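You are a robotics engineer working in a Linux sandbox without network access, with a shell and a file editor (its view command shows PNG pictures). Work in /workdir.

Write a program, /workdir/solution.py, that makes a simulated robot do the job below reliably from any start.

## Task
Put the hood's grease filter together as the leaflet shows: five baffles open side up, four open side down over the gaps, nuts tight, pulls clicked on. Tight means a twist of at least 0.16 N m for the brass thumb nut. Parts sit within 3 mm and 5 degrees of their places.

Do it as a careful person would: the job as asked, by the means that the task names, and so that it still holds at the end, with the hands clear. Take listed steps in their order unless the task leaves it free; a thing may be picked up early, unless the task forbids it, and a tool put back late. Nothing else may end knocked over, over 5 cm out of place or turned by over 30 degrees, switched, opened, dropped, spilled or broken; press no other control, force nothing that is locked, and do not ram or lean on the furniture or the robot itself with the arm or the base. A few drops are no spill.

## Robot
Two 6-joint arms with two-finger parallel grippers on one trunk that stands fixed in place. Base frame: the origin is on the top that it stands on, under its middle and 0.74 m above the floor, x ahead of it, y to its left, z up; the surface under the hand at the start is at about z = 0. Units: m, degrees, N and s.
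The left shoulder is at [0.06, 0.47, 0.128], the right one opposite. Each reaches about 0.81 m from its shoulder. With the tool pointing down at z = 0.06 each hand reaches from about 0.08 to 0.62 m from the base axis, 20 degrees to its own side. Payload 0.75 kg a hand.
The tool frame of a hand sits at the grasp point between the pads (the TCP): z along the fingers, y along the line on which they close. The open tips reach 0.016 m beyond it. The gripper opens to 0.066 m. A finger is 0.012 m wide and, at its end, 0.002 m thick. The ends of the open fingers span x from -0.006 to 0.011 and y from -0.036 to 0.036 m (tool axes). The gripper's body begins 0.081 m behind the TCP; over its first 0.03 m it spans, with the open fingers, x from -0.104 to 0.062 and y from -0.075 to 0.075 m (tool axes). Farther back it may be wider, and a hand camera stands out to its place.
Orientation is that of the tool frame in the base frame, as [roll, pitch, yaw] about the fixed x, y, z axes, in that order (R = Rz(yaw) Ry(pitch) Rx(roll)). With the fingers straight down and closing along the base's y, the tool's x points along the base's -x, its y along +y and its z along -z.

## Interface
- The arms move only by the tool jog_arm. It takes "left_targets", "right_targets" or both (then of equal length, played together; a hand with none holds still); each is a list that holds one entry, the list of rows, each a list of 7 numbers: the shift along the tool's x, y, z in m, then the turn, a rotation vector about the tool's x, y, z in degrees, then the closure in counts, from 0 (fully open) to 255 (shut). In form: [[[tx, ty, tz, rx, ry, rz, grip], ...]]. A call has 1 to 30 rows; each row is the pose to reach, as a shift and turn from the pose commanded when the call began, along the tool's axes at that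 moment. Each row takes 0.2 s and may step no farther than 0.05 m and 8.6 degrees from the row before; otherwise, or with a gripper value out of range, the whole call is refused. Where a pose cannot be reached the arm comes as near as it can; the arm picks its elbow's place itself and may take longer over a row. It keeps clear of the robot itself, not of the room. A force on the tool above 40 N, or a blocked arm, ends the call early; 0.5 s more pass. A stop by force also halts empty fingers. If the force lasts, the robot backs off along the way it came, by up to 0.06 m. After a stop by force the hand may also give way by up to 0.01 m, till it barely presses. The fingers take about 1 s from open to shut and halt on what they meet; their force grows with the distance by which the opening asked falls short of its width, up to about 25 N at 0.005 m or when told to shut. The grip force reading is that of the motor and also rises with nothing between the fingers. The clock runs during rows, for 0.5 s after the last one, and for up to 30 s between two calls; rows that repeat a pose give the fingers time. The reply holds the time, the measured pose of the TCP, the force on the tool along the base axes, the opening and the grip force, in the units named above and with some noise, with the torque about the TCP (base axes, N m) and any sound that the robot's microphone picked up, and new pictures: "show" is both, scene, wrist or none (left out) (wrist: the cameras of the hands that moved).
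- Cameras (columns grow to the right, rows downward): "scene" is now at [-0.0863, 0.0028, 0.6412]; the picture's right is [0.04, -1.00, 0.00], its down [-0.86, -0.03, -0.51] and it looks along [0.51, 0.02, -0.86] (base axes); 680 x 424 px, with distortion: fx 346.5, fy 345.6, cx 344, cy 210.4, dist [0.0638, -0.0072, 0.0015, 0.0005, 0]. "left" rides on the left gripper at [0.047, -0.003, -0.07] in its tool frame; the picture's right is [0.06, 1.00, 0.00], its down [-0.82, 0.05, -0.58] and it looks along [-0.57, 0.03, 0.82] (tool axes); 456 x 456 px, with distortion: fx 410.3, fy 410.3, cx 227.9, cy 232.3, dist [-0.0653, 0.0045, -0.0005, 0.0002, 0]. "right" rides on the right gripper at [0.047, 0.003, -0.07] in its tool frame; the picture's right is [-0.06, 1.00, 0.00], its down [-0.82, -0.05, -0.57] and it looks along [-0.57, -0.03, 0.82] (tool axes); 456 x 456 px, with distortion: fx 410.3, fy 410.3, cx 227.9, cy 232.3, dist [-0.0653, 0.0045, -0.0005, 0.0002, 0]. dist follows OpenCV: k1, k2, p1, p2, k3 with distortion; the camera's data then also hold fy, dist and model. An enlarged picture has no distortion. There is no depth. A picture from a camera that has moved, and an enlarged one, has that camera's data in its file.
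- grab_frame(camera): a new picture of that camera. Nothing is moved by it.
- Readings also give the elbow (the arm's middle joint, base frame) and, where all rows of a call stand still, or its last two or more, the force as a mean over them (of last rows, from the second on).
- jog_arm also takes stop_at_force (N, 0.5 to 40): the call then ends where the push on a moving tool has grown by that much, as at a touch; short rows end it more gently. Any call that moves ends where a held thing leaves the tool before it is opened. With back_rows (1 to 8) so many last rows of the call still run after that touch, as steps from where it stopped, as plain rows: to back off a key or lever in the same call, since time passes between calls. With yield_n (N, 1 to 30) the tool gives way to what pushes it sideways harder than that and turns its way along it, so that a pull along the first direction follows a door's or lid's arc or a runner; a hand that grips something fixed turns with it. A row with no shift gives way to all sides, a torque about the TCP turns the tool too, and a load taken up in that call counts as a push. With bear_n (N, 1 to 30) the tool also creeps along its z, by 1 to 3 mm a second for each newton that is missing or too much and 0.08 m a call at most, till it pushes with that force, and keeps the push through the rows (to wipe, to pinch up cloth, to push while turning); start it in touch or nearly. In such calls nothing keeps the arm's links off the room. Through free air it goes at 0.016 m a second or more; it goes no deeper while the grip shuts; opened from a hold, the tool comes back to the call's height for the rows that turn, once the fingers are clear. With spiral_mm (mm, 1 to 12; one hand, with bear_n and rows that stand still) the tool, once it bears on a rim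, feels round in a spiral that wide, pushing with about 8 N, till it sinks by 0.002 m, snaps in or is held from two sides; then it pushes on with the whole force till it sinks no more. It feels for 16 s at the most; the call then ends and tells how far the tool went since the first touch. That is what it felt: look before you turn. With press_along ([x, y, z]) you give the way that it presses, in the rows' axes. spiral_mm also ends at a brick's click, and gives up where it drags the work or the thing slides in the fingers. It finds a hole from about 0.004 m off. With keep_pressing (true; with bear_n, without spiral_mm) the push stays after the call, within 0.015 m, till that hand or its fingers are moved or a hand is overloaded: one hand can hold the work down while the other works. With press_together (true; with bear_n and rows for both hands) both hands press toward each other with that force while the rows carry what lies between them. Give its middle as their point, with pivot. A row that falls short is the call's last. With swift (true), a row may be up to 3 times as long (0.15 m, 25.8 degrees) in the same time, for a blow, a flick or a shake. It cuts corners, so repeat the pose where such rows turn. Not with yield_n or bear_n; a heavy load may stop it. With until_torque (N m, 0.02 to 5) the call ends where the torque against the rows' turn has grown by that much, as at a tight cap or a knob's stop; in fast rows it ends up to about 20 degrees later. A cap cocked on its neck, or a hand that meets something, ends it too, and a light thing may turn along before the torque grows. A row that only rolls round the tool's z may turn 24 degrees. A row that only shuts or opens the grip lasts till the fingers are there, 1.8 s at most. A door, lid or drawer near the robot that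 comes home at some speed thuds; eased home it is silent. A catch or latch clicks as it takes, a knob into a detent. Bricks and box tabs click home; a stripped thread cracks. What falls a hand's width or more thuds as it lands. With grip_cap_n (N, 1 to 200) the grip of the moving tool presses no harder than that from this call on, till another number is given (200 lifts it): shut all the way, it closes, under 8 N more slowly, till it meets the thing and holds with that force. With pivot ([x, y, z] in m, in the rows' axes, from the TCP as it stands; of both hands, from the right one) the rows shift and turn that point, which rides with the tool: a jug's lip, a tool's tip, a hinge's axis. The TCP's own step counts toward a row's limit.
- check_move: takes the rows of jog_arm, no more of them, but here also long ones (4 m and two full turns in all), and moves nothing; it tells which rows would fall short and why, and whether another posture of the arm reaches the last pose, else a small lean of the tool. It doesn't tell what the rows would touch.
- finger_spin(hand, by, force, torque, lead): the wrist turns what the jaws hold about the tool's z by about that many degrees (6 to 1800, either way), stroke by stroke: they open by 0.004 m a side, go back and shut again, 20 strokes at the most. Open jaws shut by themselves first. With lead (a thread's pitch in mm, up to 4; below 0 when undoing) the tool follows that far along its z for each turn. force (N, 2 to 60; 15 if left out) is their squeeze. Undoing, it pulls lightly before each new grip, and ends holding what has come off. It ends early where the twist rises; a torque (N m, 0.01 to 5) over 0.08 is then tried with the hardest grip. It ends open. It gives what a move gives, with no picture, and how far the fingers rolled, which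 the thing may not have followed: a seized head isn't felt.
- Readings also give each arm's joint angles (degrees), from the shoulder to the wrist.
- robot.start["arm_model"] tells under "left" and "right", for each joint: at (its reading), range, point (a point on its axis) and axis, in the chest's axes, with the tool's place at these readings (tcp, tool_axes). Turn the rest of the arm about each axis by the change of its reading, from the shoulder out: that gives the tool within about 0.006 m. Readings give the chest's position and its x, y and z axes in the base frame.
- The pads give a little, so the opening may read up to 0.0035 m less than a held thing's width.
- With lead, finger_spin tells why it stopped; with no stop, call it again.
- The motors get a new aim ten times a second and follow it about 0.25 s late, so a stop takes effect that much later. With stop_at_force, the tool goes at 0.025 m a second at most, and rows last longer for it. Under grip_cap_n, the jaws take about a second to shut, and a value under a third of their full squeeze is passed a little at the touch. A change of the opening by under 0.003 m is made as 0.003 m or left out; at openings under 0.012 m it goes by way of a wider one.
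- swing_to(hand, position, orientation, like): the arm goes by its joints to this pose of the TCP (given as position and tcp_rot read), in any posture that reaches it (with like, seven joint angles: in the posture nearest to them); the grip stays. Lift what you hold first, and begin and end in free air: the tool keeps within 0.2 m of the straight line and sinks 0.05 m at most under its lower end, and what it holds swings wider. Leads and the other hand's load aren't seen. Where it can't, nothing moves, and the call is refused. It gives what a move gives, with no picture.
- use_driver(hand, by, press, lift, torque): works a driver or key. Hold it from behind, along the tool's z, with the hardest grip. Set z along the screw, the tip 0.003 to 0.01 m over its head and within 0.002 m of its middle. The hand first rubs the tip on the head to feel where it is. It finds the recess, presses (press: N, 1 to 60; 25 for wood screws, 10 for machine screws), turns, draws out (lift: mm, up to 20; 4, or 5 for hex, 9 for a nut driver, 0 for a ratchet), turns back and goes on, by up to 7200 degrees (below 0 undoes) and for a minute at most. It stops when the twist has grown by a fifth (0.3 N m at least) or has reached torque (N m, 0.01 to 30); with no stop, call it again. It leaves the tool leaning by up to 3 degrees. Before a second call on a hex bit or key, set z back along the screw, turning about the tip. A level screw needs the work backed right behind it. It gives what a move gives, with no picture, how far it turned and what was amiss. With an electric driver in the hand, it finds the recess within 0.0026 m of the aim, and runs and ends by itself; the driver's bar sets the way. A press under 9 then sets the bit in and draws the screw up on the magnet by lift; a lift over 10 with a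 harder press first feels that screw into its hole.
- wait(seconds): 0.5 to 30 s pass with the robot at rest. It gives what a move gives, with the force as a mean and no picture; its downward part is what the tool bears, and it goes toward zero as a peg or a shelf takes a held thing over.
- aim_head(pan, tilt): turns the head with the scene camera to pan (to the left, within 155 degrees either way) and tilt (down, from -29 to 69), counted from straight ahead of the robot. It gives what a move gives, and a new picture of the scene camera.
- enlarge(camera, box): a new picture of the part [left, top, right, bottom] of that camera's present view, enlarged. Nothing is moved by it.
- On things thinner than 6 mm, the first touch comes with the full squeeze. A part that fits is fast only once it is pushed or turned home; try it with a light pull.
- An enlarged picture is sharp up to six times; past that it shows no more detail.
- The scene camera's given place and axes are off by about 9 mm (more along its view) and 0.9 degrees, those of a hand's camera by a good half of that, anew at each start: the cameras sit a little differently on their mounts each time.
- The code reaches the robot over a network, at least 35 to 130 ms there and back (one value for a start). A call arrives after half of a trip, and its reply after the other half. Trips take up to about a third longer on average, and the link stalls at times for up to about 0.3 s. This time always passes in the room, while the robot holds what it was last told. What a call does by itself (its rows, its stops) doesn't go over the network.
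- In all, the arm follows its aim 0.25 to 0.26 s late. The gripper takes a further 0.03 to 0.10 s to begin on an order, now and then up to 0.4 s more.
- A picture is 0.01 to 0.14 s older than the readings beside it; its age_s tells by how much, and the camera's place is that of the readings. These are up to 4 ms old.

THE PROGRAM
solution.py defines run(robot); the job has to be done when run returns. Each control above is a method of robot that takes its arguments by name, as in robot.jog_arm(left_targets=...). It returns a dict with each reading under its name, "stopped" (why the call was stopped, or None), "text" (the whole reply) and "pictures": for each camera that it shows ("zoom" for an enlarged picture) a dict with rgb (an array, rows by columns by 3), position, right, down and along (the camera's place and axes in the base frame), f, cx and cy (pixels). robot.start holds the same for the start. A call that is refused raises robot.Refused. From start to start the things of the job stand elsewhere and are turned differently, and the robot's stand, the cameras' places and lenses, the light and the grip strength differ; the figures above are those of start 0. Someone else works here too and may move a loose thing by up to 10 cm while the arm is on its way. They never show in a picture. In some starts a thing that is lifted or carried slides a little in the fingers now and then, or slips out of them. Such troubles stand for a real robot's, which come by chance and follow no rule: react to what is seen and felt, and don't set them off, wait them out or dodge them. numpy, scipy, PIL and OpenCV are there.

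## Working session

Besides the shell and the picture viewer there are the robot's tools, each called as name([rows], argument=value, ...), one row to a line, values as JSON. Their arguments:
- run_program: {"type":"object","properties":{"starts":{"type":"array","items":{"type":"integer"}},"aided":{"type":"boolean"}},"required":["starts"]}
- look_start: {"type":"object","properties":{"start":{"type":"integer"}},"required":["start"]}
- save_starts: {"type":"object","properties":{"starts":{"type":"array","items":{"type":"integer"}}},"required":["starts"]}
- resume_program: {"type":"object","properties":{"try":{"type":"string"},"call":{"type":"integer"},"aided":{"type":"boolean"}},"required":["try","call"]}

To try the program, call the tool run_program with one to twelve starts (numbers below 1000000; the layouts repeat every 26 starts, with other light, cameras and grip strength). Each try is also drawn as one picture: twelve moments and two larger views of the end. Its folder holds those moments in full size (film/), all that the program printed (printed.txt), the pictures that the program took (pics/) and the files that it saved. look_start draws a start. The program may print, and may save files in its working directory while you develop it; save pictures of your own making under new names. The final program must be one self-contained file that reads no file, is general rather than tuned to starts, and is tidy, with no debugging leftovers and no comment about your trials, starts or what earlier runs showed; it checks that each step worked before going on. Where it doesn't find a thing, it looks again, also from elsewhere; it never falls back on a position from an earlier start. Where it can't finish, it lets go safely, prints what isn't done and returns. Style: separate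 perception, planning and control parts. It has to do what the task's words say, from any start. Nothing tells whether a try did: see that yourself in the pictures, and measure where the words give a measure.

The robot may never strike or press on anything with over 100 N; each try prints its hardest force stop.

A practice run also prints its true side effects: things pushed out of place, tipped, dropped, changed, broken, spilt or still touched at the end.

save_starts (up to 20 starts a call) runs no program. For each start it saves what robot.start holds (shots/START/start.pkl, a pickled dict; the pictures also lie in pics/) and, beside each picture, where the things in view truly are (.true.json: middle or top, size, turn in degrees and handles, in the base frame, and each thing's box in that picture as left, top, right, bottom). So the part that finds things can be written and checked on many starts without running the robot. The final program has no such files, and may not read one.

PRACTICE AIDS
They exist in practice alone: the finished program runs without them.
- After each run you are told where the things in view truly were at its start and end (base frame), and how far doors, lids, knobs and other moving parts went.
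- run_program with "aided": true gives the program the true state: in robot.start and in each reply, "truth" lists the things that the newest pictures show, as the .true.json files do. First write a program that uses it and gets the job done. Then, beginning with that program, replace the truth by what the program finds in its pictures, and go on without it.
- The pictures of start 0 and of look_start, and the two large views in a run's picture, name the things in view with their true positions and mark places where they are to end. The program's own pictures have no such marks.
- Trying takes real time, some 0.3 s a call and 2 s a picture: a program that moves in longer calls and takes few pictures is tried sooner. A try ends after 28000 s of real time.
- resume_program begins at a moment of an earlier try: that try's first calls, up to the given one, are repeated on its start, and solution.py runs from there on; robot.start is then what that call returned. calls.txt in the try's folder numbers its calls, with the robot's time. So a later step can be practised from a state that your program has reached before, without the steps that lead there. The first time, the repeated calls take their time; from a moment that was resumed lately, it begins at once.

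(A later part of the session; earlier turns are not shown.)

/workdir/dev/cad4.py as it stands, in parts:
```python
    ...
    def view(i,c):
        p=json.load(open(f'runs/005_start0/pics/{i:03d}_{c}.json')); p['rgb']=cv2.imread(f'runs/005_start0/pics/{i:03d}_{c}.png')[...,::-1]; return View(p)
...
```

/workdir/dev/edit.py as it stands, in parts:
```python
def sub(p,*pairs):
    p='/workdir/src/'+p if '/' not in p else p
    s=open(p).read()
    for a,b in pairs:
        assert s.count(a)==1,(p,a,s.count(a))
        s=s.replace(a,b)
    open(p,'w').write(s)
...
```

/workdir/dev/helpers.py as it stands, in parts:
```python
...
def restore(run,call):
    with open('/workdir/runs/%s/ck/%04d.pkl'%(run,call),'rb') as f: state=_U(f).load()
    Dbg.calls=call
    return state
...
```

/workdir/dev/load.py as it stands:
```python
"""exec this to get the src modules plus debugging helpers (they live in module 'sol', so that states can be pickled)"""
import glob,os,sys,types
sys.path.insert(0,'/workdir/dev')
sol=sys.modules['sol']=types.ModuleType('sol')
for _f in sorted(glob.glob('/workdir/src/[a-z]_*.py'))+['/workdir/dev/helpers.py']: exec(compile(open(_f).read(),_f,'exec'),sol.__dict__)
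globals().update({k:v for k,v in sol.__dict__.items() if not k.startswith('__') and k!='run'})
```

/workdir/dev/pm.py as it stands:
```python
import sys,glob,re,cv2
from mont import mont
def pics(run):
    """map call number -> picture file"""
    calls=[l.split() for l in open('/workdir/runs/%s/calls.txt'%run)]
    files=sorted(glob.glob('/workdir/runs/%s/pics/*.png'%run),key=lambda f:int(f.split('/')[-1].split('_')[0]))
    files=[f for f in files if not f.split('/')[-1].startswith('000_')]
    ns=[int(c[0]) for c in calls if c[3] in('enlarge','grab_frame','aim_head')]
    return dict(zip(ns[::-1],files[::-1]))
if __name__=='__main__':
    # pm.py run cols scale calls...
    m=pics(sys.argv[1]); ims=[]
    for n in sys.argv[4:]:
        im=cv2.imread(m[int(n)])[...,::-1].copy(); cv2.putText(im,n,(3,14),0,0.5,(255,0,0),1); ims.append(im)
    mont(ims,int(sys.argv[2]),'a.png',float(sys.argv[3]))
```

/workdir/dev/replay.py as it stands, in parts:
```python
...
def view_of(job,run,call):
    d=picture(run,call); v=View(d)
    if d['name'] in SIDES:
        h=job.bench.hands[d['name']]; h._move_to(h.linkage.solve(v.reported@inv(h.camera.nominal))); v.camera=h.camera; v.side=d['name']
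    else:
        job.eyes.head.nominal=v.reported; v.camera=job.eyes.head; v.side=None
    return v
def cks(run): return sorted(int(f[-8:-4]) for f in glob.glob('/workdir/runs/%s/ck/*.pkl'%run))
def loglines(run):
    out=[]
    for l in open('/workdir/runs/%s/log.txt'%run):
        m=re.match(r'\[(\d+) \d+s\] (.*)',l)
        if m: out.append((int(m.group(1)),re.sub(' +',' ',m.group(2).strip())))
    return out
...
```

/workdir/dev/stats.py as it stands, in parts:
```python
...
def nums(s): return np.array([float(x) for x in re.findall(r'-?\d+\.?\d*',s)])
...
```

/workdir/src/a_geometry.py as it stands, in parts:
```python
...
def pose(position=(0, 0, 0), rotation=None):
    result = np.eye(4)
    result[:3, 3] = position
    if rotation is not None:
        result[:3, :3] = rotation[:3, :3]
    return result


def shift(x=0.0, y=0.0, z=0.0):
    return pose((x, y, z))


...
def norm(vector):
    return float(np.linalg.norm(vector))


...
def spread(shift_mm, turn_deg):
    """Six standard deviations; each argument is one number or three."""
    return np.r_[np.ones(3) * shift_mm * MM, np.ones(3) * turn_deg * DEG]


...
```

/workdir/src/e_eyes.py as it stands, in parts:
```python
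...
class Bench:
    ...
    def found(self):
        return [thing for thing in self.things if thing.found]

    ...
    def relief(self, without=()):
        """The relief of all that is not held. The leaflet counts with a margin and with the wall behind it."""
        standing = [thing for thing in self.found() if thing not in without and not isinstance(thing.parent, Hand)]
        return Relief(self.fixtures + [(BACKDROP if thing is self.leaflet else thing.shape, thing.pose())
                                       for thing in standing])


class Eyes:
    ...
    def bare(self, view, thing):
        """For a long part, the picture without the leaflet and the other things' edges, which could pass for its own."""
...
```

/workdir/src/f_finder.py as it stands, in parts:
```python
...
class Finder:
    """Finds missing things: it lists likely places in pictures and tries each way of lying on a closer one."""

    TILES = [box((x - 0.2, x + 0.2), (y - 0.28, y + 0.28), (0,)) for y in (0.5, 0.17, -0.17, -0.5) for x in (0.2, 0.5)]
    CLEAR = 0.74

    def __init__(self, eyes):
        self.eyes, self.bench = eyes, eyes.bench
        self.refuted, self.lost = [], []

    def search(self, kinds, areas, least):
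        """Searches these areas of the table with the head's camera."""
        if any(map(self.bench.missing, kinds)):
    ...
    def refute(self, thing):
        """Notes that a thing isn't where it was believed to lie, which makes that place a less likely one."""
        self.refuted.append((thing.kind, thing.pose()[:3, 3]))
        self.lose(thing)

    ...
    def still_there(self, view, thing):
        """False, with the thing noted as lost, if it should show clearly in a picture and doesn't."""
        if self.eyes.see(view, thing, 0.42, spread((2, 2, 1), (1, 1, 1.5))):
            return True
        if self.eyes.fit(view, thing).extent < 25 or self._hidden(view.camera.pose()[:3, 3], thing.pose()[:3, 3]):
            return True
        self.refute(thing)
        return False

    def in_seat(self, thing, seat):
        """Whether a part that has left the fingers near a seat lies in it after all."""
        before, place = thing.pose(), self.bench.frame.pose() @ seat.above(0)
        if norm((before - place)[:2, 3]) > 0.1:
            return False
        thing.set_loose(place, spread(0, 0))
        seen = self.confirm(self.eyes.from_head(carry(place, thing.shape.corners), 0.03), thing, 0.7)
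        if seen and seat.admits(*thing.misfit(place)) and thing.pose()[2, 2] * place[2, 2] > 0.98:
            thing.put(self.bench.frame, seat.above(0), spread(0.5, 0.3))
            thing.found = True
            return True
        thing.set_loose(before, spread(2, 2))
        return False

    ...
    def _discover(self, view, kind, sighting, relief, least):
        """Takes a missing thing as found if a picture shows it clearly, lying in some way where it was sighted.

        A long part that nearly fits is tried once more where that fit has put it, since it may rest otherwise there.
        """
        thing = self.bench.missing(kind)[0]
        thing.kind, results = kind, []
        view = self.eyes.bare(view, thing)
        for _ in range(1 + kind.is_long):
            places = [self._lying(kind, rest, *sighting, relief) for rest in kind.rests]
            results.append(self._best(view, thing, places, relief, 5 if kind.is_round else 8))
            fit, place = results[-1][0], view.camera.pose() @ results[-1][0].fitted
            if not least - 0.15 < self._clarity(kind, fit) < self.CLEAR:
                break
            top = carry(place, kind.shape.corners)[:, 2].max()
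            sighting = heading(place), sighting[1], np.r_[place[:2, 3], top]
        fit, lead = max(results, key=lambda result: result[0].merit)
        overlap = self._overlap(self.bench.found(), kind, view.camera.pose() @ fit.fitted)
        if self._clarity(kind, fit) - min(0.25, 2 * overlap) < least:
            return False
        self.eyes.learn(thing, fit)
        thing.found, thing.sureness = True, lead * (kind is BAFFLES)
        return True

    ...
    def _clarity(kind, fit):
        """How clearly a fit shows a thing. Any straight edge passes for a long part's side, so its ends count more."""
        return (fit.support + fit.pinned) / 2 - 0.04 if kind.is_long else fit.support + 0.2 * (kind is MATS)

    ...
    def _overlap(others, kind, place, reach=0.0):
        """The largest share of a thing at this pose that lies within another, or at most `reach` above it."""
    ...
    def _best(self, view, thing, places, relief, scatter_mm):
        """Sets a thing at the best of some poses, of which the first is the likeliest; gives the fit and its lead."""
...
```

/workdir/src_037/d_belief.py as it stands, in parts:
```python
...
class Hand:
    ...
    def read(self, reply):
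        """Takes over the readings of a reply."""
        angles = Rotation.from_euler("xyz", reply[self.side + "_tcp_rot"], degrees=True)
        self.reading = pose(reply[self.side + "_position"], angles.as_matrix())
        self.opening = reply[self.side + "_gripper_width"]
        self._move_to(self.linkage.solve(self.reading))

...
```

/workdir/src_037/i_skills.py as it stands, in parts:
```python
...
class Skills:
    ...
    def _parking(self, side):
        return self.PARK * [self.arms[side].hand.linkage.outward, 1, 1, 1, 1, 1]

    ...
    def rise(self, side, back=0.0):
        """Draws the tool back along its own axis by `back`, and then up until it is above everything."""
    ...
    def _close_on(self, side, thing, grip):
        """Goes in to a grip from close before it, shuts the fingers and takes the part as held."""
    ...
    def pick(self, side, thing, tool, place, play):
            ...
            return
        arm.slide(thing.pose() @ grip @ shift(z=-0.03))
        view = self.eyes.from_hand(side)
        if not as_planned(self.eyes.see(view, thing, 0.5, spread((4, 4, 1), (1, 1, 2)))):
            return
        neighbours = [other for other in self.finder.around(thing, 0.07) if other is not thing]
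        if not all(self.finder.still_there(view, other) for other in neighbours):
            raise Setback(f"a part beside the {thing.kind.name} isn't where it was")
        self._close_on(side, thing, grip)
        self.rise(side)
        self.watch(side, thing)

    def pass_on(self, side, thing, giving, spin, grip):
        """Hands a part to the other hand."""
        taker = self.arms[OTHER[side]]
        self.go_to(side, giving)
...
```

```bash
cd /workdir/dev; cat > /tmp/x.py <<'EOF'
from edit import *
sub('f_finder.py',
('''        overlap = self._overlap(self.bench.found(), kind, view.camera.pose() @ fit.fitted)
''','''        others = [other for other in self.bench.found() if not kind.is_long or (other.kind.mass and not other.parent)]
        overlap = self._overlap(others, kind, view.camera.pose() @ fit.fitted)
'''),
('''        return (fit.support + fit.pinned) / 2 - 0.04 if kind.is_long else fit.support + 0.2 * (kind is MATS)''',
'''        if kind.is_long:
            return (fit.support + fit.pinned) / 2 - 0.08 * (kind is EDGEWISE)
        return fit.support + 0.2 * (kind is MATS)'''),
('    CLEAR = 0.74','    CLEAR = 0.78'))
EOF
PYTHONPATH=. python3 /tmp/x.py;  python3 bench.py 19 -v 2>&1 | cut -c1-220 | grep -v "misfit" | awk '/NO H/{print substr($0,1,90);next}{print}' | head -40;  python3 - <<'EOF'
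import cv2,numpy as np,json
import glob
f=sorted(glob.glob('/tmp/b/fits/*'))
ims=[cv2.imread(f[k]) for k in (0,2,3,4)]
cv2.imwrite('/workdir/a.png',np.vstack([np.hstack(ims[:2]),np.hstack(ims[2:])]))
EOF
```

```text
[1 0s]     ok H frame 0.80 ext 288 u 0.4 [-0. -0. -0. -0.  0.  0.] of 0.80/120 0.78/115 (#0)
[2 0s]   try baffle (353 -43 11.0 yaw -0.3 tilt 0.1)
[2 0s]     NO H baffle 0.08/p0.13 ext 60 u 1.5 [ 9.1  1.1 -1.5  0.4 -1.4 -0.3] of 0.17/-28
[3 0s]   cands baffle 0.52(322 250 0) 0.51(322 217 0) 0.51(306 199 0) 0.49(307 250 0) 0.49(333 289 0) 0.48(307 289 0) 0.47(330 -186 0) 0.47(360 250 0) 0.47(357 -186 0)
[4 0s]   try baffle (311 243 30.0 yaw 0.0 tilt 0.0)
[5 0s]     NO H baffle 0.44/p0.23 ext 84 u 3.0 [  4.  -18.  -14.6  -5.    0.3  -0. ] of 0.
[5 0s]   try baffle (311 211 30.0 yaw 0.0 tilt 0.0)
[6 0s]     NO H baffle 0.32/p0.23 ext 59 u 1.6 [-3.9 -6.2  1.   1.  -0.5  3.1] of 0.32/-6 
[6 0s]   try baffle (304 198 16.0 yaw 0.0 tilt 0.1)
[7 0s]     NO H baffle 0.41/p0.24 ext 75 u 3.0 [  0.9 -21.2   6.3  -6.3  -1.6   0.3] of 0.
[7 0s]   try baffle (321 281 30.0 yaw 0.0 tilt 0.0)
[8 0s]     NO H baffle 0.32/p0.37 ext 53 u 0.6 [ 3.1 -2.7 -1.4 -1.4  0.1  0.3] of 0.22/-18
[8 0s]   try baffle (318 -182 30.0 yaw 0.0 tilt 0.0)
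[9 0s]     NO H baffle 0.40/p0.40 ext 48 u 1.6 [  2.3 -10.5   6.2  -3.4   0.1   0.2] of 0.
[9 0s]   try baffle (348 -105 23.0 yaw -8.0 tilt 6.8)
[10 0s]     NO H baffle 0.66/p0.27 ext 77 u 1.8 [ 2.1  0.4 -0.6  7.5 -3.5 -2.3] of 0.47/7 
[10 0s]   try baffle (318 -291 30.0 yaw 0.0 tilt 0.0)
[11 0s]     NO H baffle 0.25/p0.42 ext 65 u 1.0 [ 2.3  1.5 -2.3 -5.3  1.2 -0.9] of 0.16/-2
[11 0s]   try baffle (344 132 35.0 yaw 0.0 tilt 0.1)
[12 0s]     NO H baffle 0.26/p0.34 ext 71 u 1.5 [ 0.9 -1.6  0.4  1.1 -0.8 -2.9] of 0.27/-1
[12 0s]   try baffle (346 -92 27.0 yaw 2.0 tilt 0.4)
[13 0s]     NO H baffle 0.50/p0.32 ext 80 u 4.0 [ -2.7  -8.    6.4 -15.1  -2.8  -9.4] of 0
[13 0s]   try baffle (220 -44 35.0 yaw 90.0 tilt 0.0)
[14 0s]     NO H baffle 0.33/p0.12 ext 71 u 2.7 [ 6.3 10.8 -9.4 13.8 -0.2 -0. ] of 0.18/-1
[14 0s]   try baffle (319 229 17.0 yaw 0.0 tilt 0.0)
[15 0s]     NO H baffle 0.45/p0.40 ext 93 u 1.6 [12.1 -6.1 -1.6 -2.6  2.9 -0.5] of 0.34/-6
[15 0s]   try baffle (321 45 25.0 yaw 0.0 tilt 7.2)
[16 0s]     NO H baffle 0.26/p0.14 ext 63 u 1.8 [17.4 -6.7 -0.5  4.2 -2.9  0.7] of 0.29/-1
[16 0s]   try baffle (315 -108 24.0 yaw -2.0 tilt 9.0)
[17 0s]     NO H baffle 0.59/p0.38 ext 84 u 4.2 [30.5 -1.3 10.3  2.6  3.6 -5.4] of 0.47/-7
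[17 0s]   try baffle (307 -91 36.0 yaw 2.0 tilt 15.5)
[17 0s]     NO H baffle 0.50/p0.21 ext 71 u 3.9 [  4.1   9.8  -5.9 -20.    2.3   9.7] of 0
[17 0s]   cands baffle 0.51(469 -257 90) 0.49(322 225 0) 0.49(360 144 0) 0.48(322 -95 2) 0.48(352 -120 -2) 0.47(363 -110 -8) 0.47(358 -90 -4) 0.46(307 190 0) 0.46(210 -45 90)
[18 0s]   try baffle (450 -249 25.0 yaw 90.0 tilt 0.0)
[18 0s]     NO H baffle 0.76/p0.66 ext 93 u 3.3 [ -0.7  17.    3.7 -13.8   3.7  -1. ] of 0
[18 0s]   try baffle (471 -264 32.0 yaw 93.0 tilt 4.7)
[19 0s]     NO H baffle 0.76/p0.61 ext 88 u 2.7 [ -0.   -5.3  -0.2 -13.7   3.6   4.8] of 0
[19 0s]   try baffle (299 211 39.0 yaw 0.0 tilt 0.0)
[20 0s]     NO H baffle 0.48/p0.24 ext 76 u 1.4 [-1.6 -8.6  2.8 -5.1 -0.8  0.4] of 0.31/-9
[20 0s]   try baffle (330 133 44.0 yaw 0.0 tilt 0.1)
```

View /workdir/a.png

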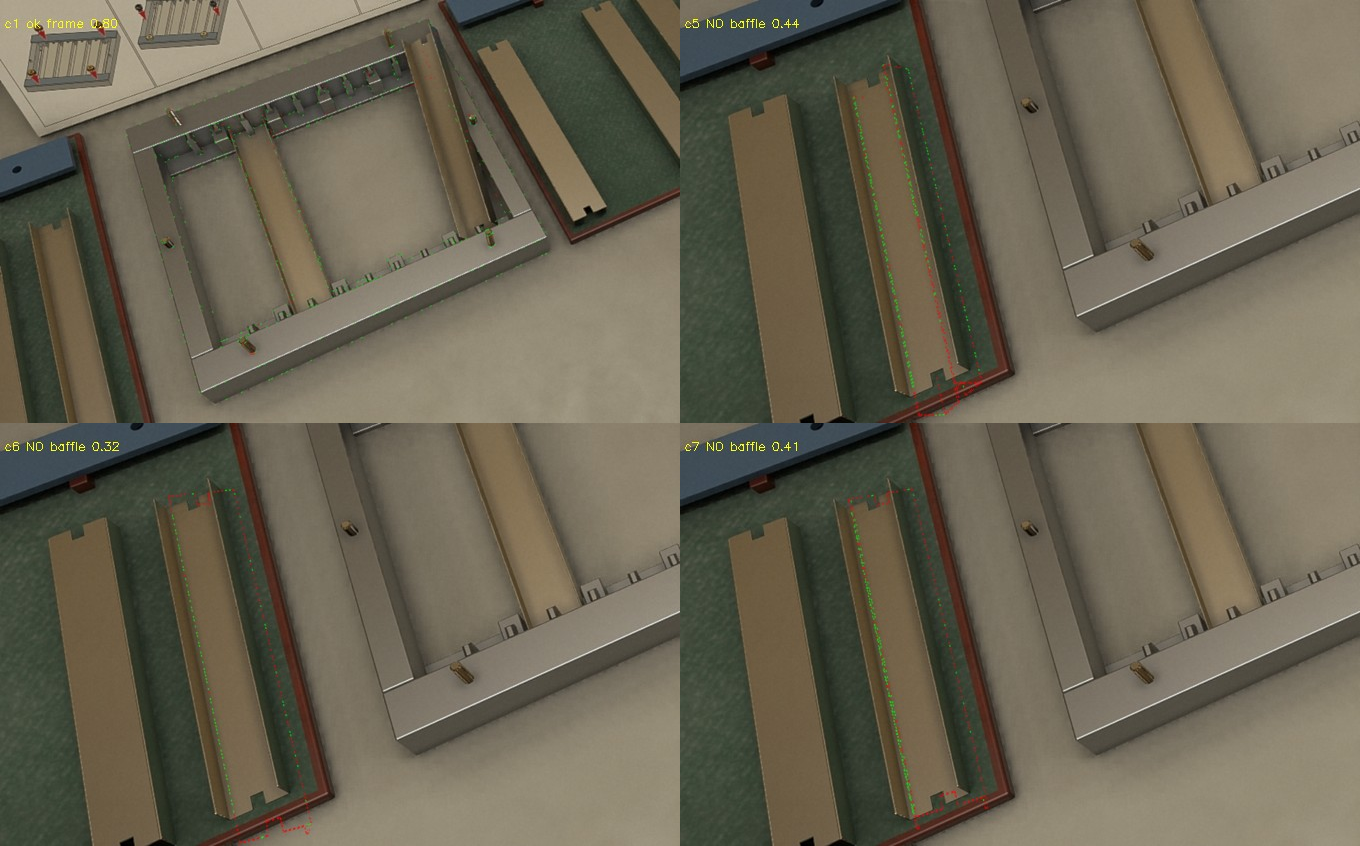

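```bash
cd /workdir/dev; cat > /tmp/x.py <<'EOF'
from edit import *
sub('f_finder.py',
('''        for _ in range(1 + kind.is_long):
''','''        for scatter_mm in (8, 5, 3) if kind.is_long else (5,) if kind.is_round else (8,):
'''),
('relief, 5 if kind.is_round else 8))','relief, scatter_mm))'),
('''            if not least - 0.15 < self._clarity(kind, fit) < self.CLEAR:
''','''            if fit.support < 0.55 or self._clarity(kind, fit) > self.CLEAR:
'''),
('is tried once more where','is tried again where'))
EOF
PYTHONPATH=. python3 /tmp/x.py; (timeout 570 python3 bench.py 0 19 21 30 32  -s > /tmp/s1.txt 2>&1 &) ; timeout 560 python3 bench.py 34 35 39 40 43 45 64 -s 2>&1 | cut -c1-200; cat /tmp/s1.txt | cut -c1-220
```

```text
34 037_start141 209 baffle views 4 6s (289 65 26.3 yaw -5.5 tilt 9.6) err [-1.  1. -6.] tilt 10/4 ok
35 037_start141 277 baffle views 4 5s (276 47 32.7 yaw -7.1 tilt 4.2) err [ 1. -0.  1.] tilt 4/5 ok
39 037_start141 409 baffle views 4 8s (393 265 23.6 yaw -10.2 tilt 4.6) err [ 3.  1. -0.] tilt 5/5 ok
     NO 0.58 baffle 0.54/0.63 e51 m4 l-1 (337 169 29.7 yaw -0.3 tilt 161.1)
40 037_start141 452 baffle views 25 78s MISSING
     ok 0.79 baffle 0.83/0.74 e112 m50 l41 (277 88 26.3 yaw -4.7 tilt 7.7)
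43 037_start142 273 baffle views 4 6s (277 88 26.3 yaw -4.7 tilt 7.7) err [-1.  1. -6.] tilt 8/4 ok
45 037_start155 191 baffle views 4 8s (254 -140 28.3 yaw -10.6 tilt 152.8) err [-5. -2.  5.] tilt 153/152 ok
     ok 0.79 baffle 0.70/0.89 e128 m41 l25 (321 -174 16.1 yaw -0.1 tilt 0.0)
     NO 0.57 baffle 0.75/0.40 e52 m14 l5 (481 70 48.9 yaw 90.0 tilt 140.5)
     ok 0.70 pull 0.70/0.71 e113 m33 l13 (208 -436 13.8 yaw -0.1 tilt 179.1)
64 037_start151 survey views 35 90s ['(584 412 6.8 yaw -82.5 tilt 0.0) err [-1. -4. -0.] tilt 0/0 ok'] []
     NO 0.50 baffle 0.63/0.38 e105 m22 l8 (374 268 26.3 yaw 5.4 tilt 41.7)
     NO 0.55 baffle 0.67/0.42 e112 m30 l12 (369 285 20.4 yaw 3.3 tilt 39.9)
     NO 0.56 baffle 0.67/0.46 e115 m31 l14 (369 284 20.8 yaw 3.6 tilt 40.0)
     NO 0.51 baffle 0.59/0.43 e118 m22 l7 (376 283 20.1 yaw 3.9 tilt 4.6)
     NO 0.53 baffle 0.47/0.59 e70 m5 l2 (319 323 30.2 yaw -1.1 tilt 177.4)
     ok 0.79 Ebaffle 0.85/0.90 e109 m50 l22 (379 281 27.9 yaw 3.4 tilt 3.7)
0 035_start116 145 baffle views 19 89s E(379 281 27.9 yaw 3.4 tilt 3.7)
     NO 0.57 baffle 0.72/0.43 e80 m25 l7 (353 -106 37.4 yaw -8.7 tilt 21.4)
     NO 0.62 baffle 0.65/0.59 e74 m20 l4 (348 -105 36.7 yaw -8.8 tilt 25.9)
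     NO 0.61 Ebaffle 0.77/0.61 e88 m31 l11 (467 -267 27.3 yaw 89.5 tilt 138.2)
19 037_start137 124 baffle views 25 71s MISSING
     ok 0.76 baffle 0.77/0.74 e67 m24 l2 (371 110 36.3 yaw -3.4 tilt 165.0)
21 037_start137 345 baffle views 6 19s (371 110 36.3 yaw -3.4 tilt 165.0) err [-3. -3. 11.] tilt 165/173 WRONG
30 037_start139 173 baffle views 3 6s (231 50 21.6 yaw -25.6 tilt 14.3) err [ 1.  2. -0.] tilt 14/15 ok
32 037_start139 336 baffle views 4 11s (350 -207 27.5 yaw -0.8 tilt 173.6) err [-0.  3.  2.] tilt 174/173 ok
```

```bash
cd /workdir/dev; cat replay.py | head -40; grep -n -A6 "PICK" ../runs/037_start139/log.txt | head -24 | cut -c1-170
```

```text
"""offline replay of stored pictures against checkpoints"""
import json,re,os,glob
from pm import pics as _pics
def picture(run,call,_c={}):
    if run not in _c: _c[run]=_pics(run)
    f=_c[run][call]; d=json.load(open(f[:-4]+'.json')); d['rgb']=cv2.imread(f)[...,::-1]
    d['name']=f[:-4].split('_')[-1]
    return d
def view_of(job,run,call):
    d=picture(run,call); v=View(d)
    if d['name'] in SIDES:
        h=job.bench.hands[d['name']]; h._move_to(h.linkage.solve(v.reported@inv(h.camera.nominal))); v.camera=h.camera; v.side=d['name']
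    else:
        job.eyes.head.nominal=v.reported; v.camera=job.eyes.head; v.side=None
    return v
def cks(run): return sorted(int(f[-8:-4]) for f in glob.glob('/workdir/runs/%s/ck/*.pkl'%run))
def loglines(run):
    out=[]
    for l in open('/workdir/runs/%s/log.txt'%run):
        m=re.match(r'\[(\d+) \d+s\] (.*)',l)
        if m: out.append((int(m.group(1)),re.sub(' +',' ',m.group(2).strip())))
    return out
def nums(s): return np.array([float(x) for x in re.findall(r'-?\d+\.?\d*',s)])
110:[78 127s] PICK lower baffle play 14 [ 0. 48.] right (331 -377 15.9 yaw 0.3 tilt 0.0) grip [ 4. -0. 13.  0. -0. -0.] 2.6s
111-[80 133s]   try baffle (331 -377 15.9 yaw 0.3 tilt 0.0)
112-[80 133s]     ok w baffle 0.78/p0.81 ext 84 u 0.9 [ 0.7 -1.   1.1 -0.  -0.2  0. ] of 0.78/33 0.97/20 (#0)
113-[81 135s]   slid r 61 [ 1.7 -0.7  1.5 -0.  -0.2 -0. ] [0. 0. 3.]
114-[82 135s]     ok w baffle 0.74/p0.72 ext 94 u 1.0 [ 0.   0.1  0.7 -0.  -0.1 -0. ] of 0.74/33 0.73/27 0.74/33 (#0)
115-[82 135s]     ok w baffle 0.89/p0.82 ext 24 u 0.4 [-0.   0.4  0.1 -0.  -0.   0. ] of 0.89/12 (#0)
116-[82 135s]     ok w baffle 0.90/p0.81 ext 35 u 1.1 [-0.3  0.4 -0.2 -0.  -0.  -0. ] of 0.90/17 (#0)
--
174:[103 157s] PICK lower baffle play 14 [  0. -48.] right (329 87 16.1 yaw -179.6 tilt 0.0) grip [34.   1.5 12.9 -7.  -0.  -0. ] 2.0s
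175-[106 166s]   try baffle (329 87 16.1 yaw -179.6 tilt 0.0)
176-[106 166s]     ok w baffle 0.83/p0.95 ext 76 u 0.9 [-0.5  2.8 -0.9  0.1 -0.   0. ] of 0.83/34 0.76/19 0.75/20 (#0)
177-[107 168s]   slid r 60 [ 0.9 -0.3  0.8  0.   0.1 -0.4] [0. 1. 2.]
178-[108 168s]     ok w baffle 0.90/p0.96 ext 85 u 0.7 [-0.1 -0.3  0.3 -0.1  0.   0. ] of 0.90/44 (#0)
179-[108 168s]     ok w baffle 0.86/p0.93 ext 21 u 1.0 [ 0.1  1.9  0.5  0.2  0.2 -0.3] of 0.83/5 0.86/9 (#1)
180-[108 168s]   dq r [-0.17 -0.58  1.02  0.11 -0.56  0.16] bias [ 0.05  0.06 -0.24 -0.16 -0.05  0.09]
--
231:[128 193s] PICK lower baffle play 14 [ 0. 96.] left (383 441 7.1 yaw 16.1 tilt 0.0) grip [19.  0. 13. -0. -0. -0.] 1.9s
232-[131 202s]   try baffle (383 441 7.1 yaw 16.1 tilt 0.0)
233-[131 202s]     NO w baffle 0.63/p0.71 ext 83 u 0.7 [-0.9  1.6  1.5  0.  -0.2  0.3] of 0.63/21 0.61/18 0.79/14 0.77/14 (#0)
234-[131 202s] SETBACK the baffle isn't where it was
235-[132 204s]   slid l 160 [-0.4  1.1  0.1 -0.1  0.   0.2] [-0. -0. -4.]
236-[132 204s] CK real 431 cpu 62 open [3, 4, 2, 4, 2]
237-[134 207s]     ok H frame 0.85 ext 295 u 0.6 [-0. -0. -0. -0.  0. -0.] of 0.85/139 (#0)
--
```

```bash
cd /workdir/dev; cat > /workdir/dev/bconf.py <<'EOF'
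exec(open('/workdir/dev/bench.py').read().split("if __name__")[0])
rng=np.random.default_rng(0); R=[]
for d in sorted(glob.glob('/workdir/runs/'+sys.argv[1]+'*')):
    run=d.split('/')[-1]; L=loglines(run); K=cks(run)
    for i,(c,l) in enumerate(L):
        if l.startswith('PICK') and ('baffle' in l or 'bar' in l) and L[i+1][1].startswith('try') and rng.random()<float(sys.argv[2]):
            job=restore(run,max(k for k in K if k<=c)); Dbg.robot=None; call=L[i+1][0]; p=nums(L[i+1][1])[:3]*MM
            side='left' if ' left ' in l else 'right'; job.bench.hands[OTHER[side]].joints=job.skills._parking(OTHER[side])
            v=view_of(job,run,call); t=min([t for t in job.bench.found() if t.kind.is_long],key=lambda t:norm(t.pose()[:3,3]-p)); job.bench.hands[side].opening=t.kind.width+0.014
            if norm(t.pose()[:3,3]-p)>3*MM: continue
            pl=t.pose(); rel=job.bench.relief([t]); b=job.eyes.bare(v,t); out=[]
            for vv,dy in ((v,0),(b,0),(v,25),(b,25),(b,-18)):
                q=pl@shift(0.01*(dy!=0),dy*MM); f,_=job.finder._best(vv,t,[q,q@INVERTED][:1+(len(t.kind.rests)>1)],rel,4); e=norm((v.camera.pose()@f.fitted-pl)[:2,3])
                out.append('%.2f/%.2f%s'%(f.support,f.pinned,'*' if dy and e<6*MM else ' '))
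            print(run,call,t.kind.name[-6:],*out,'|',L[i+2][1][:30],'%.0f'%(p[2]*1000),flush=True)
EOF
(timeout 300 python3 bconf.py 037 0.3 > /tmp/s1.txt 2>&1 &); timeout 300 python3 bconf.py 035 0.22; cat /tmp/s1.txt
```

```text
035_start110 132 baffle 0.78/0.84  0.78/0.84  0.72/0.52  0.59/0.50  0.77/0.81* | ok w baffle 0.77/p0.82 ext 87  16
035_start110 159 baffle 0.99/0.98  0.99/0.98  0.51/0.40  0.51/0.37  0.99/0.98* | ok w baffle 0.99/p0.98 ext 40  16
035_start112 88 baffle 0.80/0.84  0.80/0.84  0.57/0.34  0.51/0.42  0.78/0.90* | ok w baffle 0.81/p0.90 ext 86  16
035_start112 136 baffle 0.50/0.24  0.31/0.09  0.42/0.52  0.32/0.32  0.49/0.08  | NO w baffle 0.79/p0.68 ext 49  32
035_start112 192 baffle 0.99/0.98  0.99/0.98  0.51/0.43  0.49/0.50  0.99/0.98* | ok w baffle 0.98/p0.98 ext 40  16
035_start112 350 baffle 0.99/0.98  0.99/0.98  0.43/0.41  0.43/0.41  0.99/0.98* | ok w baffle 0.99/p0.98 ext 40  16
035_start112 374 mp bar 0.99/0.98  0.92/0.97  0.73/0.84  0.76/0.00  0.90/0.00* | ok w bar 0.98/p0.98 ext 33 u 0 21
035_start113 311 baffle 0.99/0.98  0.94/0.97  0.39/0.43  0.39/0.43  0.94/0.97* | ok w baffle 0.99/p0.98 ext 40  16
035_start114 473 mp bar 0.98/0.97  0.94/0.98  0.72/0.81  0.69/0.77  0.93/0.98* | ok w bar 0.98/p0.97 ext 31 u 0 22
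035_start116 185 baffle 0.99/0.98  0.99/0.98  0.45/0.34  0.44/0.34  0.98/0.98* | ok w baffle 0.99/p0.98 ext 41  16
035_start116 264 baffle 0.34/0.49  0.34/0.49  0.38/0.15  0.38/0.15  0.42/0.54  | ok w baffle 0.54/p0.46 ext 41  7
035_start116 415 baffle 0.98/0.96  0.98/0.96  0.54/0.46  0.58/0.46  0.98/0.96* | ok w baffle 0.98/p0.96 ext 41  16
035_start116 566 baffle 0.98/0.97  0.98/0.97  0.40/0.33  0.36/0.31  0.33/0.34  | ok w baffle 0.98/p0.97 ext 40  16
035_start116 643 baffle 0.68/0.20  0.36/0.17  0.58/0.61  0.67/0.61  0.23/0.39  | ok w baffle 0.64/p0.20 ext 37  36
035_start120 246 baffle 0.99/0.97  0.99/0.97  0.52/0.44  0.52/0.44  0.41/0.48  | ok w baffle 0.99/p0.97 ext 39  16
035_start120 341 mp bar 0.99/0.97  0.91/0.97  0.75/0.84  0.72/0.56  0.88/0.97* | ok w bar 0.98/p0.97 ext 34 u 0 22
035_start122 173 baffle 0.89/0.99  0.89/0.95  0.59/0.46  0.59/0.46  0.88/0.94* | ok w baffle 0.88/p0.95 ext 87  16
035_start122 286 baffle 0.99/0.98  0.93/0.96  0.37/0.36  0.37/0.36  0.92/0.97* | ok w baffle 0.99/p0.98 ext 40  16
035_start122 448 baffle 0.99/0.98  0.99/0.98  0.35/0.39  0.35/0.39  0.52/0.33  | ok w baffle 0.99/p0.98 ext 41  16
035_start122 499 baffle 0.74/0.79  0.74/0.79  0.45/0.46  0.45/0.46  0.75/0.79* | ok w baffle 0.74/p0.79 ext 98  16
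035_start126 285 baffle 0.99/0.98  0.99/0.98  0.38/0.41  0.38/0.41  0.99/0.98* | ok w baffle 0.99/p0.98 ext 41  16
035_start127 251 baffle 0.99/0.98  0.99/0.98  0.39/0.29  0.39/0.29  0.99/0.98* | ok w baffle 0.99/p0.98 ext 39  16
035_start127 326 mp bar 0.97/0.96  0.98/0.96  0.75/0.81  0.69/0.54  0.98/0.96* | ok w bar 0.98/p0.96 ext 32 u 0 20
035_start129 132 baffle 0.81/0.94  0.81/0.93  0.60/0.45  0.46/0.33  0.82/0.94* | ok w baffle 0.81/p0.93 ext 88  16
035_start129 195 baffle 0.91/0.89  0.89/0.91  0.48/0.80  0.37/0.25  0.90/0.92* | ok w baffle 0.91/p0.88 ext 77  16
035_start129 345 mp bar 0.99/0.98  0.87/0.99  0.73/0.85  0.71/0.55  0.83/0.98* | ok w bar 0.99/p0.98 ext 33 u 0 21
037_start131 103 baffle 0.82/0.79  0.83/0.84  0.52/0.42  0.44/0.34  0.82/0.80* | ok w baffle 0.82/p0.85 ext 79  16
037_start131 129 baffle 0.72/0.68  0.72/0.68  0.54/0.43  0.46/0.44  0.77/0.69* | ok w baffle 0.72/p0.69 ext 85  16
037_start131 174 baffle 0.98/0.97  0.98/0.97  0.44/0.43  0.42/0.26  0.41/0.17  | ok w baffle 0.98/p0.97 ext 42  16
037_start131 384 baffle 0.93/0.86  0.93/0.86  0.37/0.53  0.36/0.49  0.93/0.86* | ok w baffle 0.93/p0.88 ext 40  16
037_start131 443 mp bar 0.98/0.97  0.99/0.97  0.78/0.83  0.71/0.45  0.97/0.97* | ok w bar 0.98/p0.97 ext 32 u 1 18
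037_start131 487 mp bar 0.98/0.97  0.98/0.97  0.78/0.91  0.69/0.56  0.98/0.97* | ok w bar 0.98/p0.97 ext 31 u 0 19
037_start134 130 baffle 0.79/0.93  0.79/0.93  0.55/0.32  0.49/0.35  0.78/0.93* | ok w baffle 0.79/p0.93 ext 87  16
037_start134 160 baffle 0.98/0.97  0.98/0.97  0.40/0.47  0.34/0.30  0.36/0.23  | ok w baffle 0.98/p0.96 ext 41  16
037_start134 200 baffle 0.98/0.96  0.98/0.96  0.43/0.45  0.41/0.44  0.98/0.96* | ok w baffle 0.98/p0.96 ext 41  16
037_start134 486 mp bar 0.98/0.96  0.95/0.95  0.74/0.86  0.71/0.71  0.94/0.95* | ok w bar 0.98/p0.96 ext 32 u 0 22
037_start137 396 baffle 0.74/0.90  0.48/0.00  0.75/0.75  0.42/0.31  0.28/0.55  | ok w baffle 0.75/p0.91 ext 68  33
037_start137 436 baffle 0.77/0.74  0.86/0.80  0.74/0.51  0.41/0.44  0.64/0.46  | ok w baffle 0.75/p0.74 ext 80  42
037_start137 468 baffle 0.79/0.88  0.65/0.83  0.63/0.00  0.27/0.16  0.41/0.32  | ok w baffle 0.82/p0.88 ext 46  24
037_start137 516 mp bar 0.99/0.98  0.92/0.98  0.74/0.84  0.72/0.61  0.47/0.46  | ok w bar 0.99/p0.98 ext 34 u 0 18
037_start139 80 baffle 0.78/0.85  0.78/0.85  0.65/0.58  0.64/0.53  0.79/0.82* | ok w baffle 0.78/p0.81 ext 84  16
037_start139 142 baffle 0.69/0.65  0.69/0.65  0.71/0.58* 0.71/0.58* 0.68/0.65* | ok w baffle 0.68/p0.65 ext 77  7
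037_start139 162 baffle 0.99/0.98  0.99/0.98  0.37/0.39  0.37/0.35  0.99/0.98* | ok w baffle 0.98/p0.97 ext 41  16
037_start139 234 baffle 0.60/0.69  0.60/0.69  0.32/0.24  0.32/0.24  0.61/0.70* | ok w baffle 0.60/p0.69 ext 83  7
037_start139 270 baffle 0.99/0.98  0.99/0.98  0.38/0.36  0.38/0.36  0.99/0.98* | ok w baffle 0.99/p0.98 ext 40  16
037_start139 326 baffle 0.99/0.99  0.99/0.99  0.44/0.46  0.46/0.52  0.99/0.99* | ok w baffle 0.99/p0.99 ext 41  16
037_start139 379 baffle 0.94/0.00  0.39/0.00  0.90/0.86  0.83/0.00  0.11/0.00  | ok w baffle 0.94/p0.00 ext 20  23
037_start139 410 baffle 0.94/0.00  0.57/0.00  0.60/0.00  0.69/0.00  0.73/0.00  | ok w baffle 0.98/p0.00 ext 28  16
037_start141 324 baffle 0.99/0.98  0.99/0.98  0.51/0.55  0.40/0.41  0.99/0.98* | ok w baffle 0.99/p0.98 ext 40  16
037_start141 399 baffle 0.99/0.99  0.99/0.99  0.40/0.50  0.40/0.50  0.99/0.99* | ok w baffle 0.99/p0.99 ext 39  16
037_start142 90 baffle 0.79/0.96  0.79/0.96  0.56/0.28  0.40/0.36  0.76/0.96* | ok w baffle 0.78/p0.96 ext 89  16
037_start142 189 baffle 0.99/0.98  0.92/0.96  0.41/0.43  0.38/0.34  0.30/0.38  | ok w baffle 0.99/p0.98 ext 38  16
```

```bash
cd /workdir/dev; cat > /tmp/x.py <<'EOF'
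from edit import *
sub('f_finder.py',
('''        if self.eyes.see(view, thing, 0.42, spread((2, 2, 1), (1, 1, 1.5))):''','''        view = self.eyes.bare(view, thing)
        if self.eyes.see(view, thing, 0.44, spread((2, 2, 1), (1, 1, 1.5))):'''),
('0.03), thing, 0.7)','0.03), thing, 0.64)'))
sub('i_skills.py',
('''        self._close_on(side, thing, grip)
        self.rise(side)
''','''        try:
            self._close_on(side, thing, grip)
        except Setback:
            self.finder.refute(thing)
            raise
        self.rise(side)
'''))
EOF
PYTHONPATH=. python3 /tmp/x.py; grep -n "SETBACK\|FORCED\|PICK\|MOVE" ../runs/037_start137/log.txt | sed -n '/clamp bar/,$p' | cut -c1-190 | head -40
```

```text
980:[514 771s] PICK clamp bar play 14 [-121.    0.] right (494 -309 18.5 yaw 89.2 tilt 0.7) grip [-8.  -0.  13.5  0.  -0.  -0. ] 0.3s
995:[523 783s] MOVE seat right (234 6 31.2 yaw 89.9 tilt 0.1) held [-7.   0.1 11.9  0.3  0.2 -0. ] 0.2s
1038:[538 798s] PICK clamp bar play 14 [121.   0.] left (496 344 18.9 yaw -89.8 tilt 0.5) grip [-12.9  -0.   14.1  -0.  -20.   -0. ] 0.3s
1051:[549 818s] MOVE seat left (476 5 30.8 yaw -90.4 tilt 0.1) held [-12.8  -0.2  13.   -0.1 -20.2  -0.1] 0.2s
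1158:[591 862s] SETBACK the clamp bar doesn't go into its seat
1161:[592 863s] MOVE pass left (359 -21 251.8 yaw 115.8 tilt 61.8) held [-15.1  -0.2  12.2   0.3 -32.9   0.1] then [-34.4   0.   14.    0.  -10.    0. ] 0.2s
1180:[607 889s] MOVE seat right (476 5 30.8 yaw 89.8 tilt 0.1) held [-34.8   0.1  13.    0.1 -10.3  -0. ] 0.2s
1210:[619 902s] MOVE pass right (315 77 181.0 yaw -136.8 tilt 106.8) held [-34.1   0.1  13.1   0.3  -7.    0.1] then [-12.9   0.   14.1   0.  -20.    0. ] 0.2s
1229:[634 926s] MOVE seat left (476 5 30.8 yaw -90.1 tilt 0.1) held [-13.2  -0.1  14.6   0.  -20.1   0.1] 0.2s
1348:[681 978s] SETBACK the clamp bar doesn't go into its seat
1351:[682 979s] SETBACK there is no place to set the clamp bar down
1354:[683 980s] MOVE pass left (359 -21 251.8 yaw 115.8 tilt 61.8) held [-16.1  -0.1  14.1   0.3 -32.5   0.2] then [-34.4   0.   14.    0.  -10.    0. ] 0.2s
1373:[698 1006s] MOVE seat right (476 5 30.8 yaw 89.7 tilt 0.1) held [-34.9   0.2  13.9   0.1 -10.7   0. ] 0.2s
1412:[714 1027s] PICK thumb nut play 14 [-121. -100.] right (341 -456 15.5 yaw 0.0 tilt 0.7) grip [ 4.   0.  13.5  0.  -0.   0. ] 1.9s
1427:[722 1039s] MOVE seat right (234 -94 47.2 yaw 59.7 tilt 0.1) held [ 1.4  0.2 12.3  0.3 -0.3  0.1] 0.6s
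1428:[722 1039s] FORCED DROP carry 3 of 12
1429:[724 1044s] SETBACK the right arm stopped: the held thing left the tool (forced)
1437:[731 1051s] PICK thumb nut play 14 [-121. -100.] right (308 -536 6.5 yaw -15.0 tilt 0.7) grip [ 4.   0.  13.5  0.  -0.   0. ] 1.9s
1452:[739 1064s] MOVE seat right (234 -94 47.2 yaw 59.8 tilt 0.1) held [ 3.1  0.3 13.9 -0.  -0.1  0. ] 0.7s
1453:[739 1064s] FORCED DROP carry 4 of 15
1454:[741 1068s] SETBACK the right arm stopped: the held thing left the tool (forced)
1464:[750 1076s] PICK thumb nut play 14 [-121. -100.] right (587 -433 6.5 yaw 45.0 tilt 0.9) grip [ 4.   0.  13.5 -0.  -0.   0. ] 1.9s
1477:[758 1090s] MOVE seat right (234 -94 47.2 yaw 59.8 tilt 0.1) held [ 2.   0.2 12.6  0.1  0.5  0. ] 0.7s
1478:[758 1090s] FORCED DROP carry 7 of 15
1479:[760 1095s] SETBACK the right arm stopped: the held thing left the tool (forced)
1487:[767 1103s] PICK thumb nut play 14 [-121. -100.] right (258 -486 6.5 yaw 0.0 tilt 0.7) grip [ 4.   0.  13.5 -0.  -0.  -0. ] 2.0s
1500:[775 1116s] MOVE seat right (234 -94 47.2 yaw 59.8 tilt 0.1) held [ 3.3  0.2 13.6  0.  -0.2  0. ] 0.7s
1611:[847 1237s] PICK thumb nut play 14 [ 121. -100.] right (358 -372 15.5 yaw 15.0 tilt 0.6) grip [ 4.   0.  13.5 -0.  -0.   0. ] 1.5s
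1627:[856 1253s] MOVE seat right (476 -94 46.7 yaw 44.8 tilt 0.1) held [ 3.6  0.3 13.7  0.  -0.4 -0.1] 0.7s
1809:[978 1426s] PICK thumb nut play 14 [-121.  100.] right (358 -444 15.6 yaw 0.0 tilt 0.6) grip [ 5.7  0.  12.9 -0.   7.5 -0. ] 1.2s
1819:[985 1439s] FORCED DROP lift 5 of 6
1820:[987 1443s] SETBACK the right arm stopped: the held thing left the tool (forced)
1829:[995 1450s] PICK thumb nut play 14 [-121.  100.] right (359 -444 15.5 yaw 90.0 tilt 0.6) grip [ 7.2  0.  12.   0.  15.   0. ] 1.2s
1838:[1002 1463s] FORCED DROP lift 4 of 6
1839:[1004 1466s] SETBACK the right arm stopped: the held thing left the tool (forced)
1848:[1013 1476s] PICK thumb nut play 14 [-121.  100.] right (355 -444 15.5 yaw 75.0 tilt 0.6) grip [ 7.2  0.  12.   0.  15.   0. ] 1.2s
1862:[1021 1490s] MOVE seat right (236 106 47.2 yaw -58.8 tilt 0.1) held [ 6.3  0.4 12.4  0.  15.3  0. ] 0.7s
2000:[1104 1630s] PICK thumb nut play 14 [121. 100.] right (419 -282 15.5 yaw -45.0 tilt 179.6) grip [  -5.7    0.   -11.9   -0.  -172.5    0. ] 0.9s
2013:[1114 1650s] MOVE pass right (346 5 169.1 yaw 177.0 tilt 84.2) held [  -3.9    0.3  -11.7   -0.  -173.3   -0.3] then [ 4.   0.  13.5  0.  -0.   0. ] 0.8s
2032:[1128 1675s] MOVE seat left (477 111 46.7 yaw -43.8 tilt 0.1) held [ 4.3 -0.1 14.4 -0.3 -0.1  0. ] 0.7s
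```

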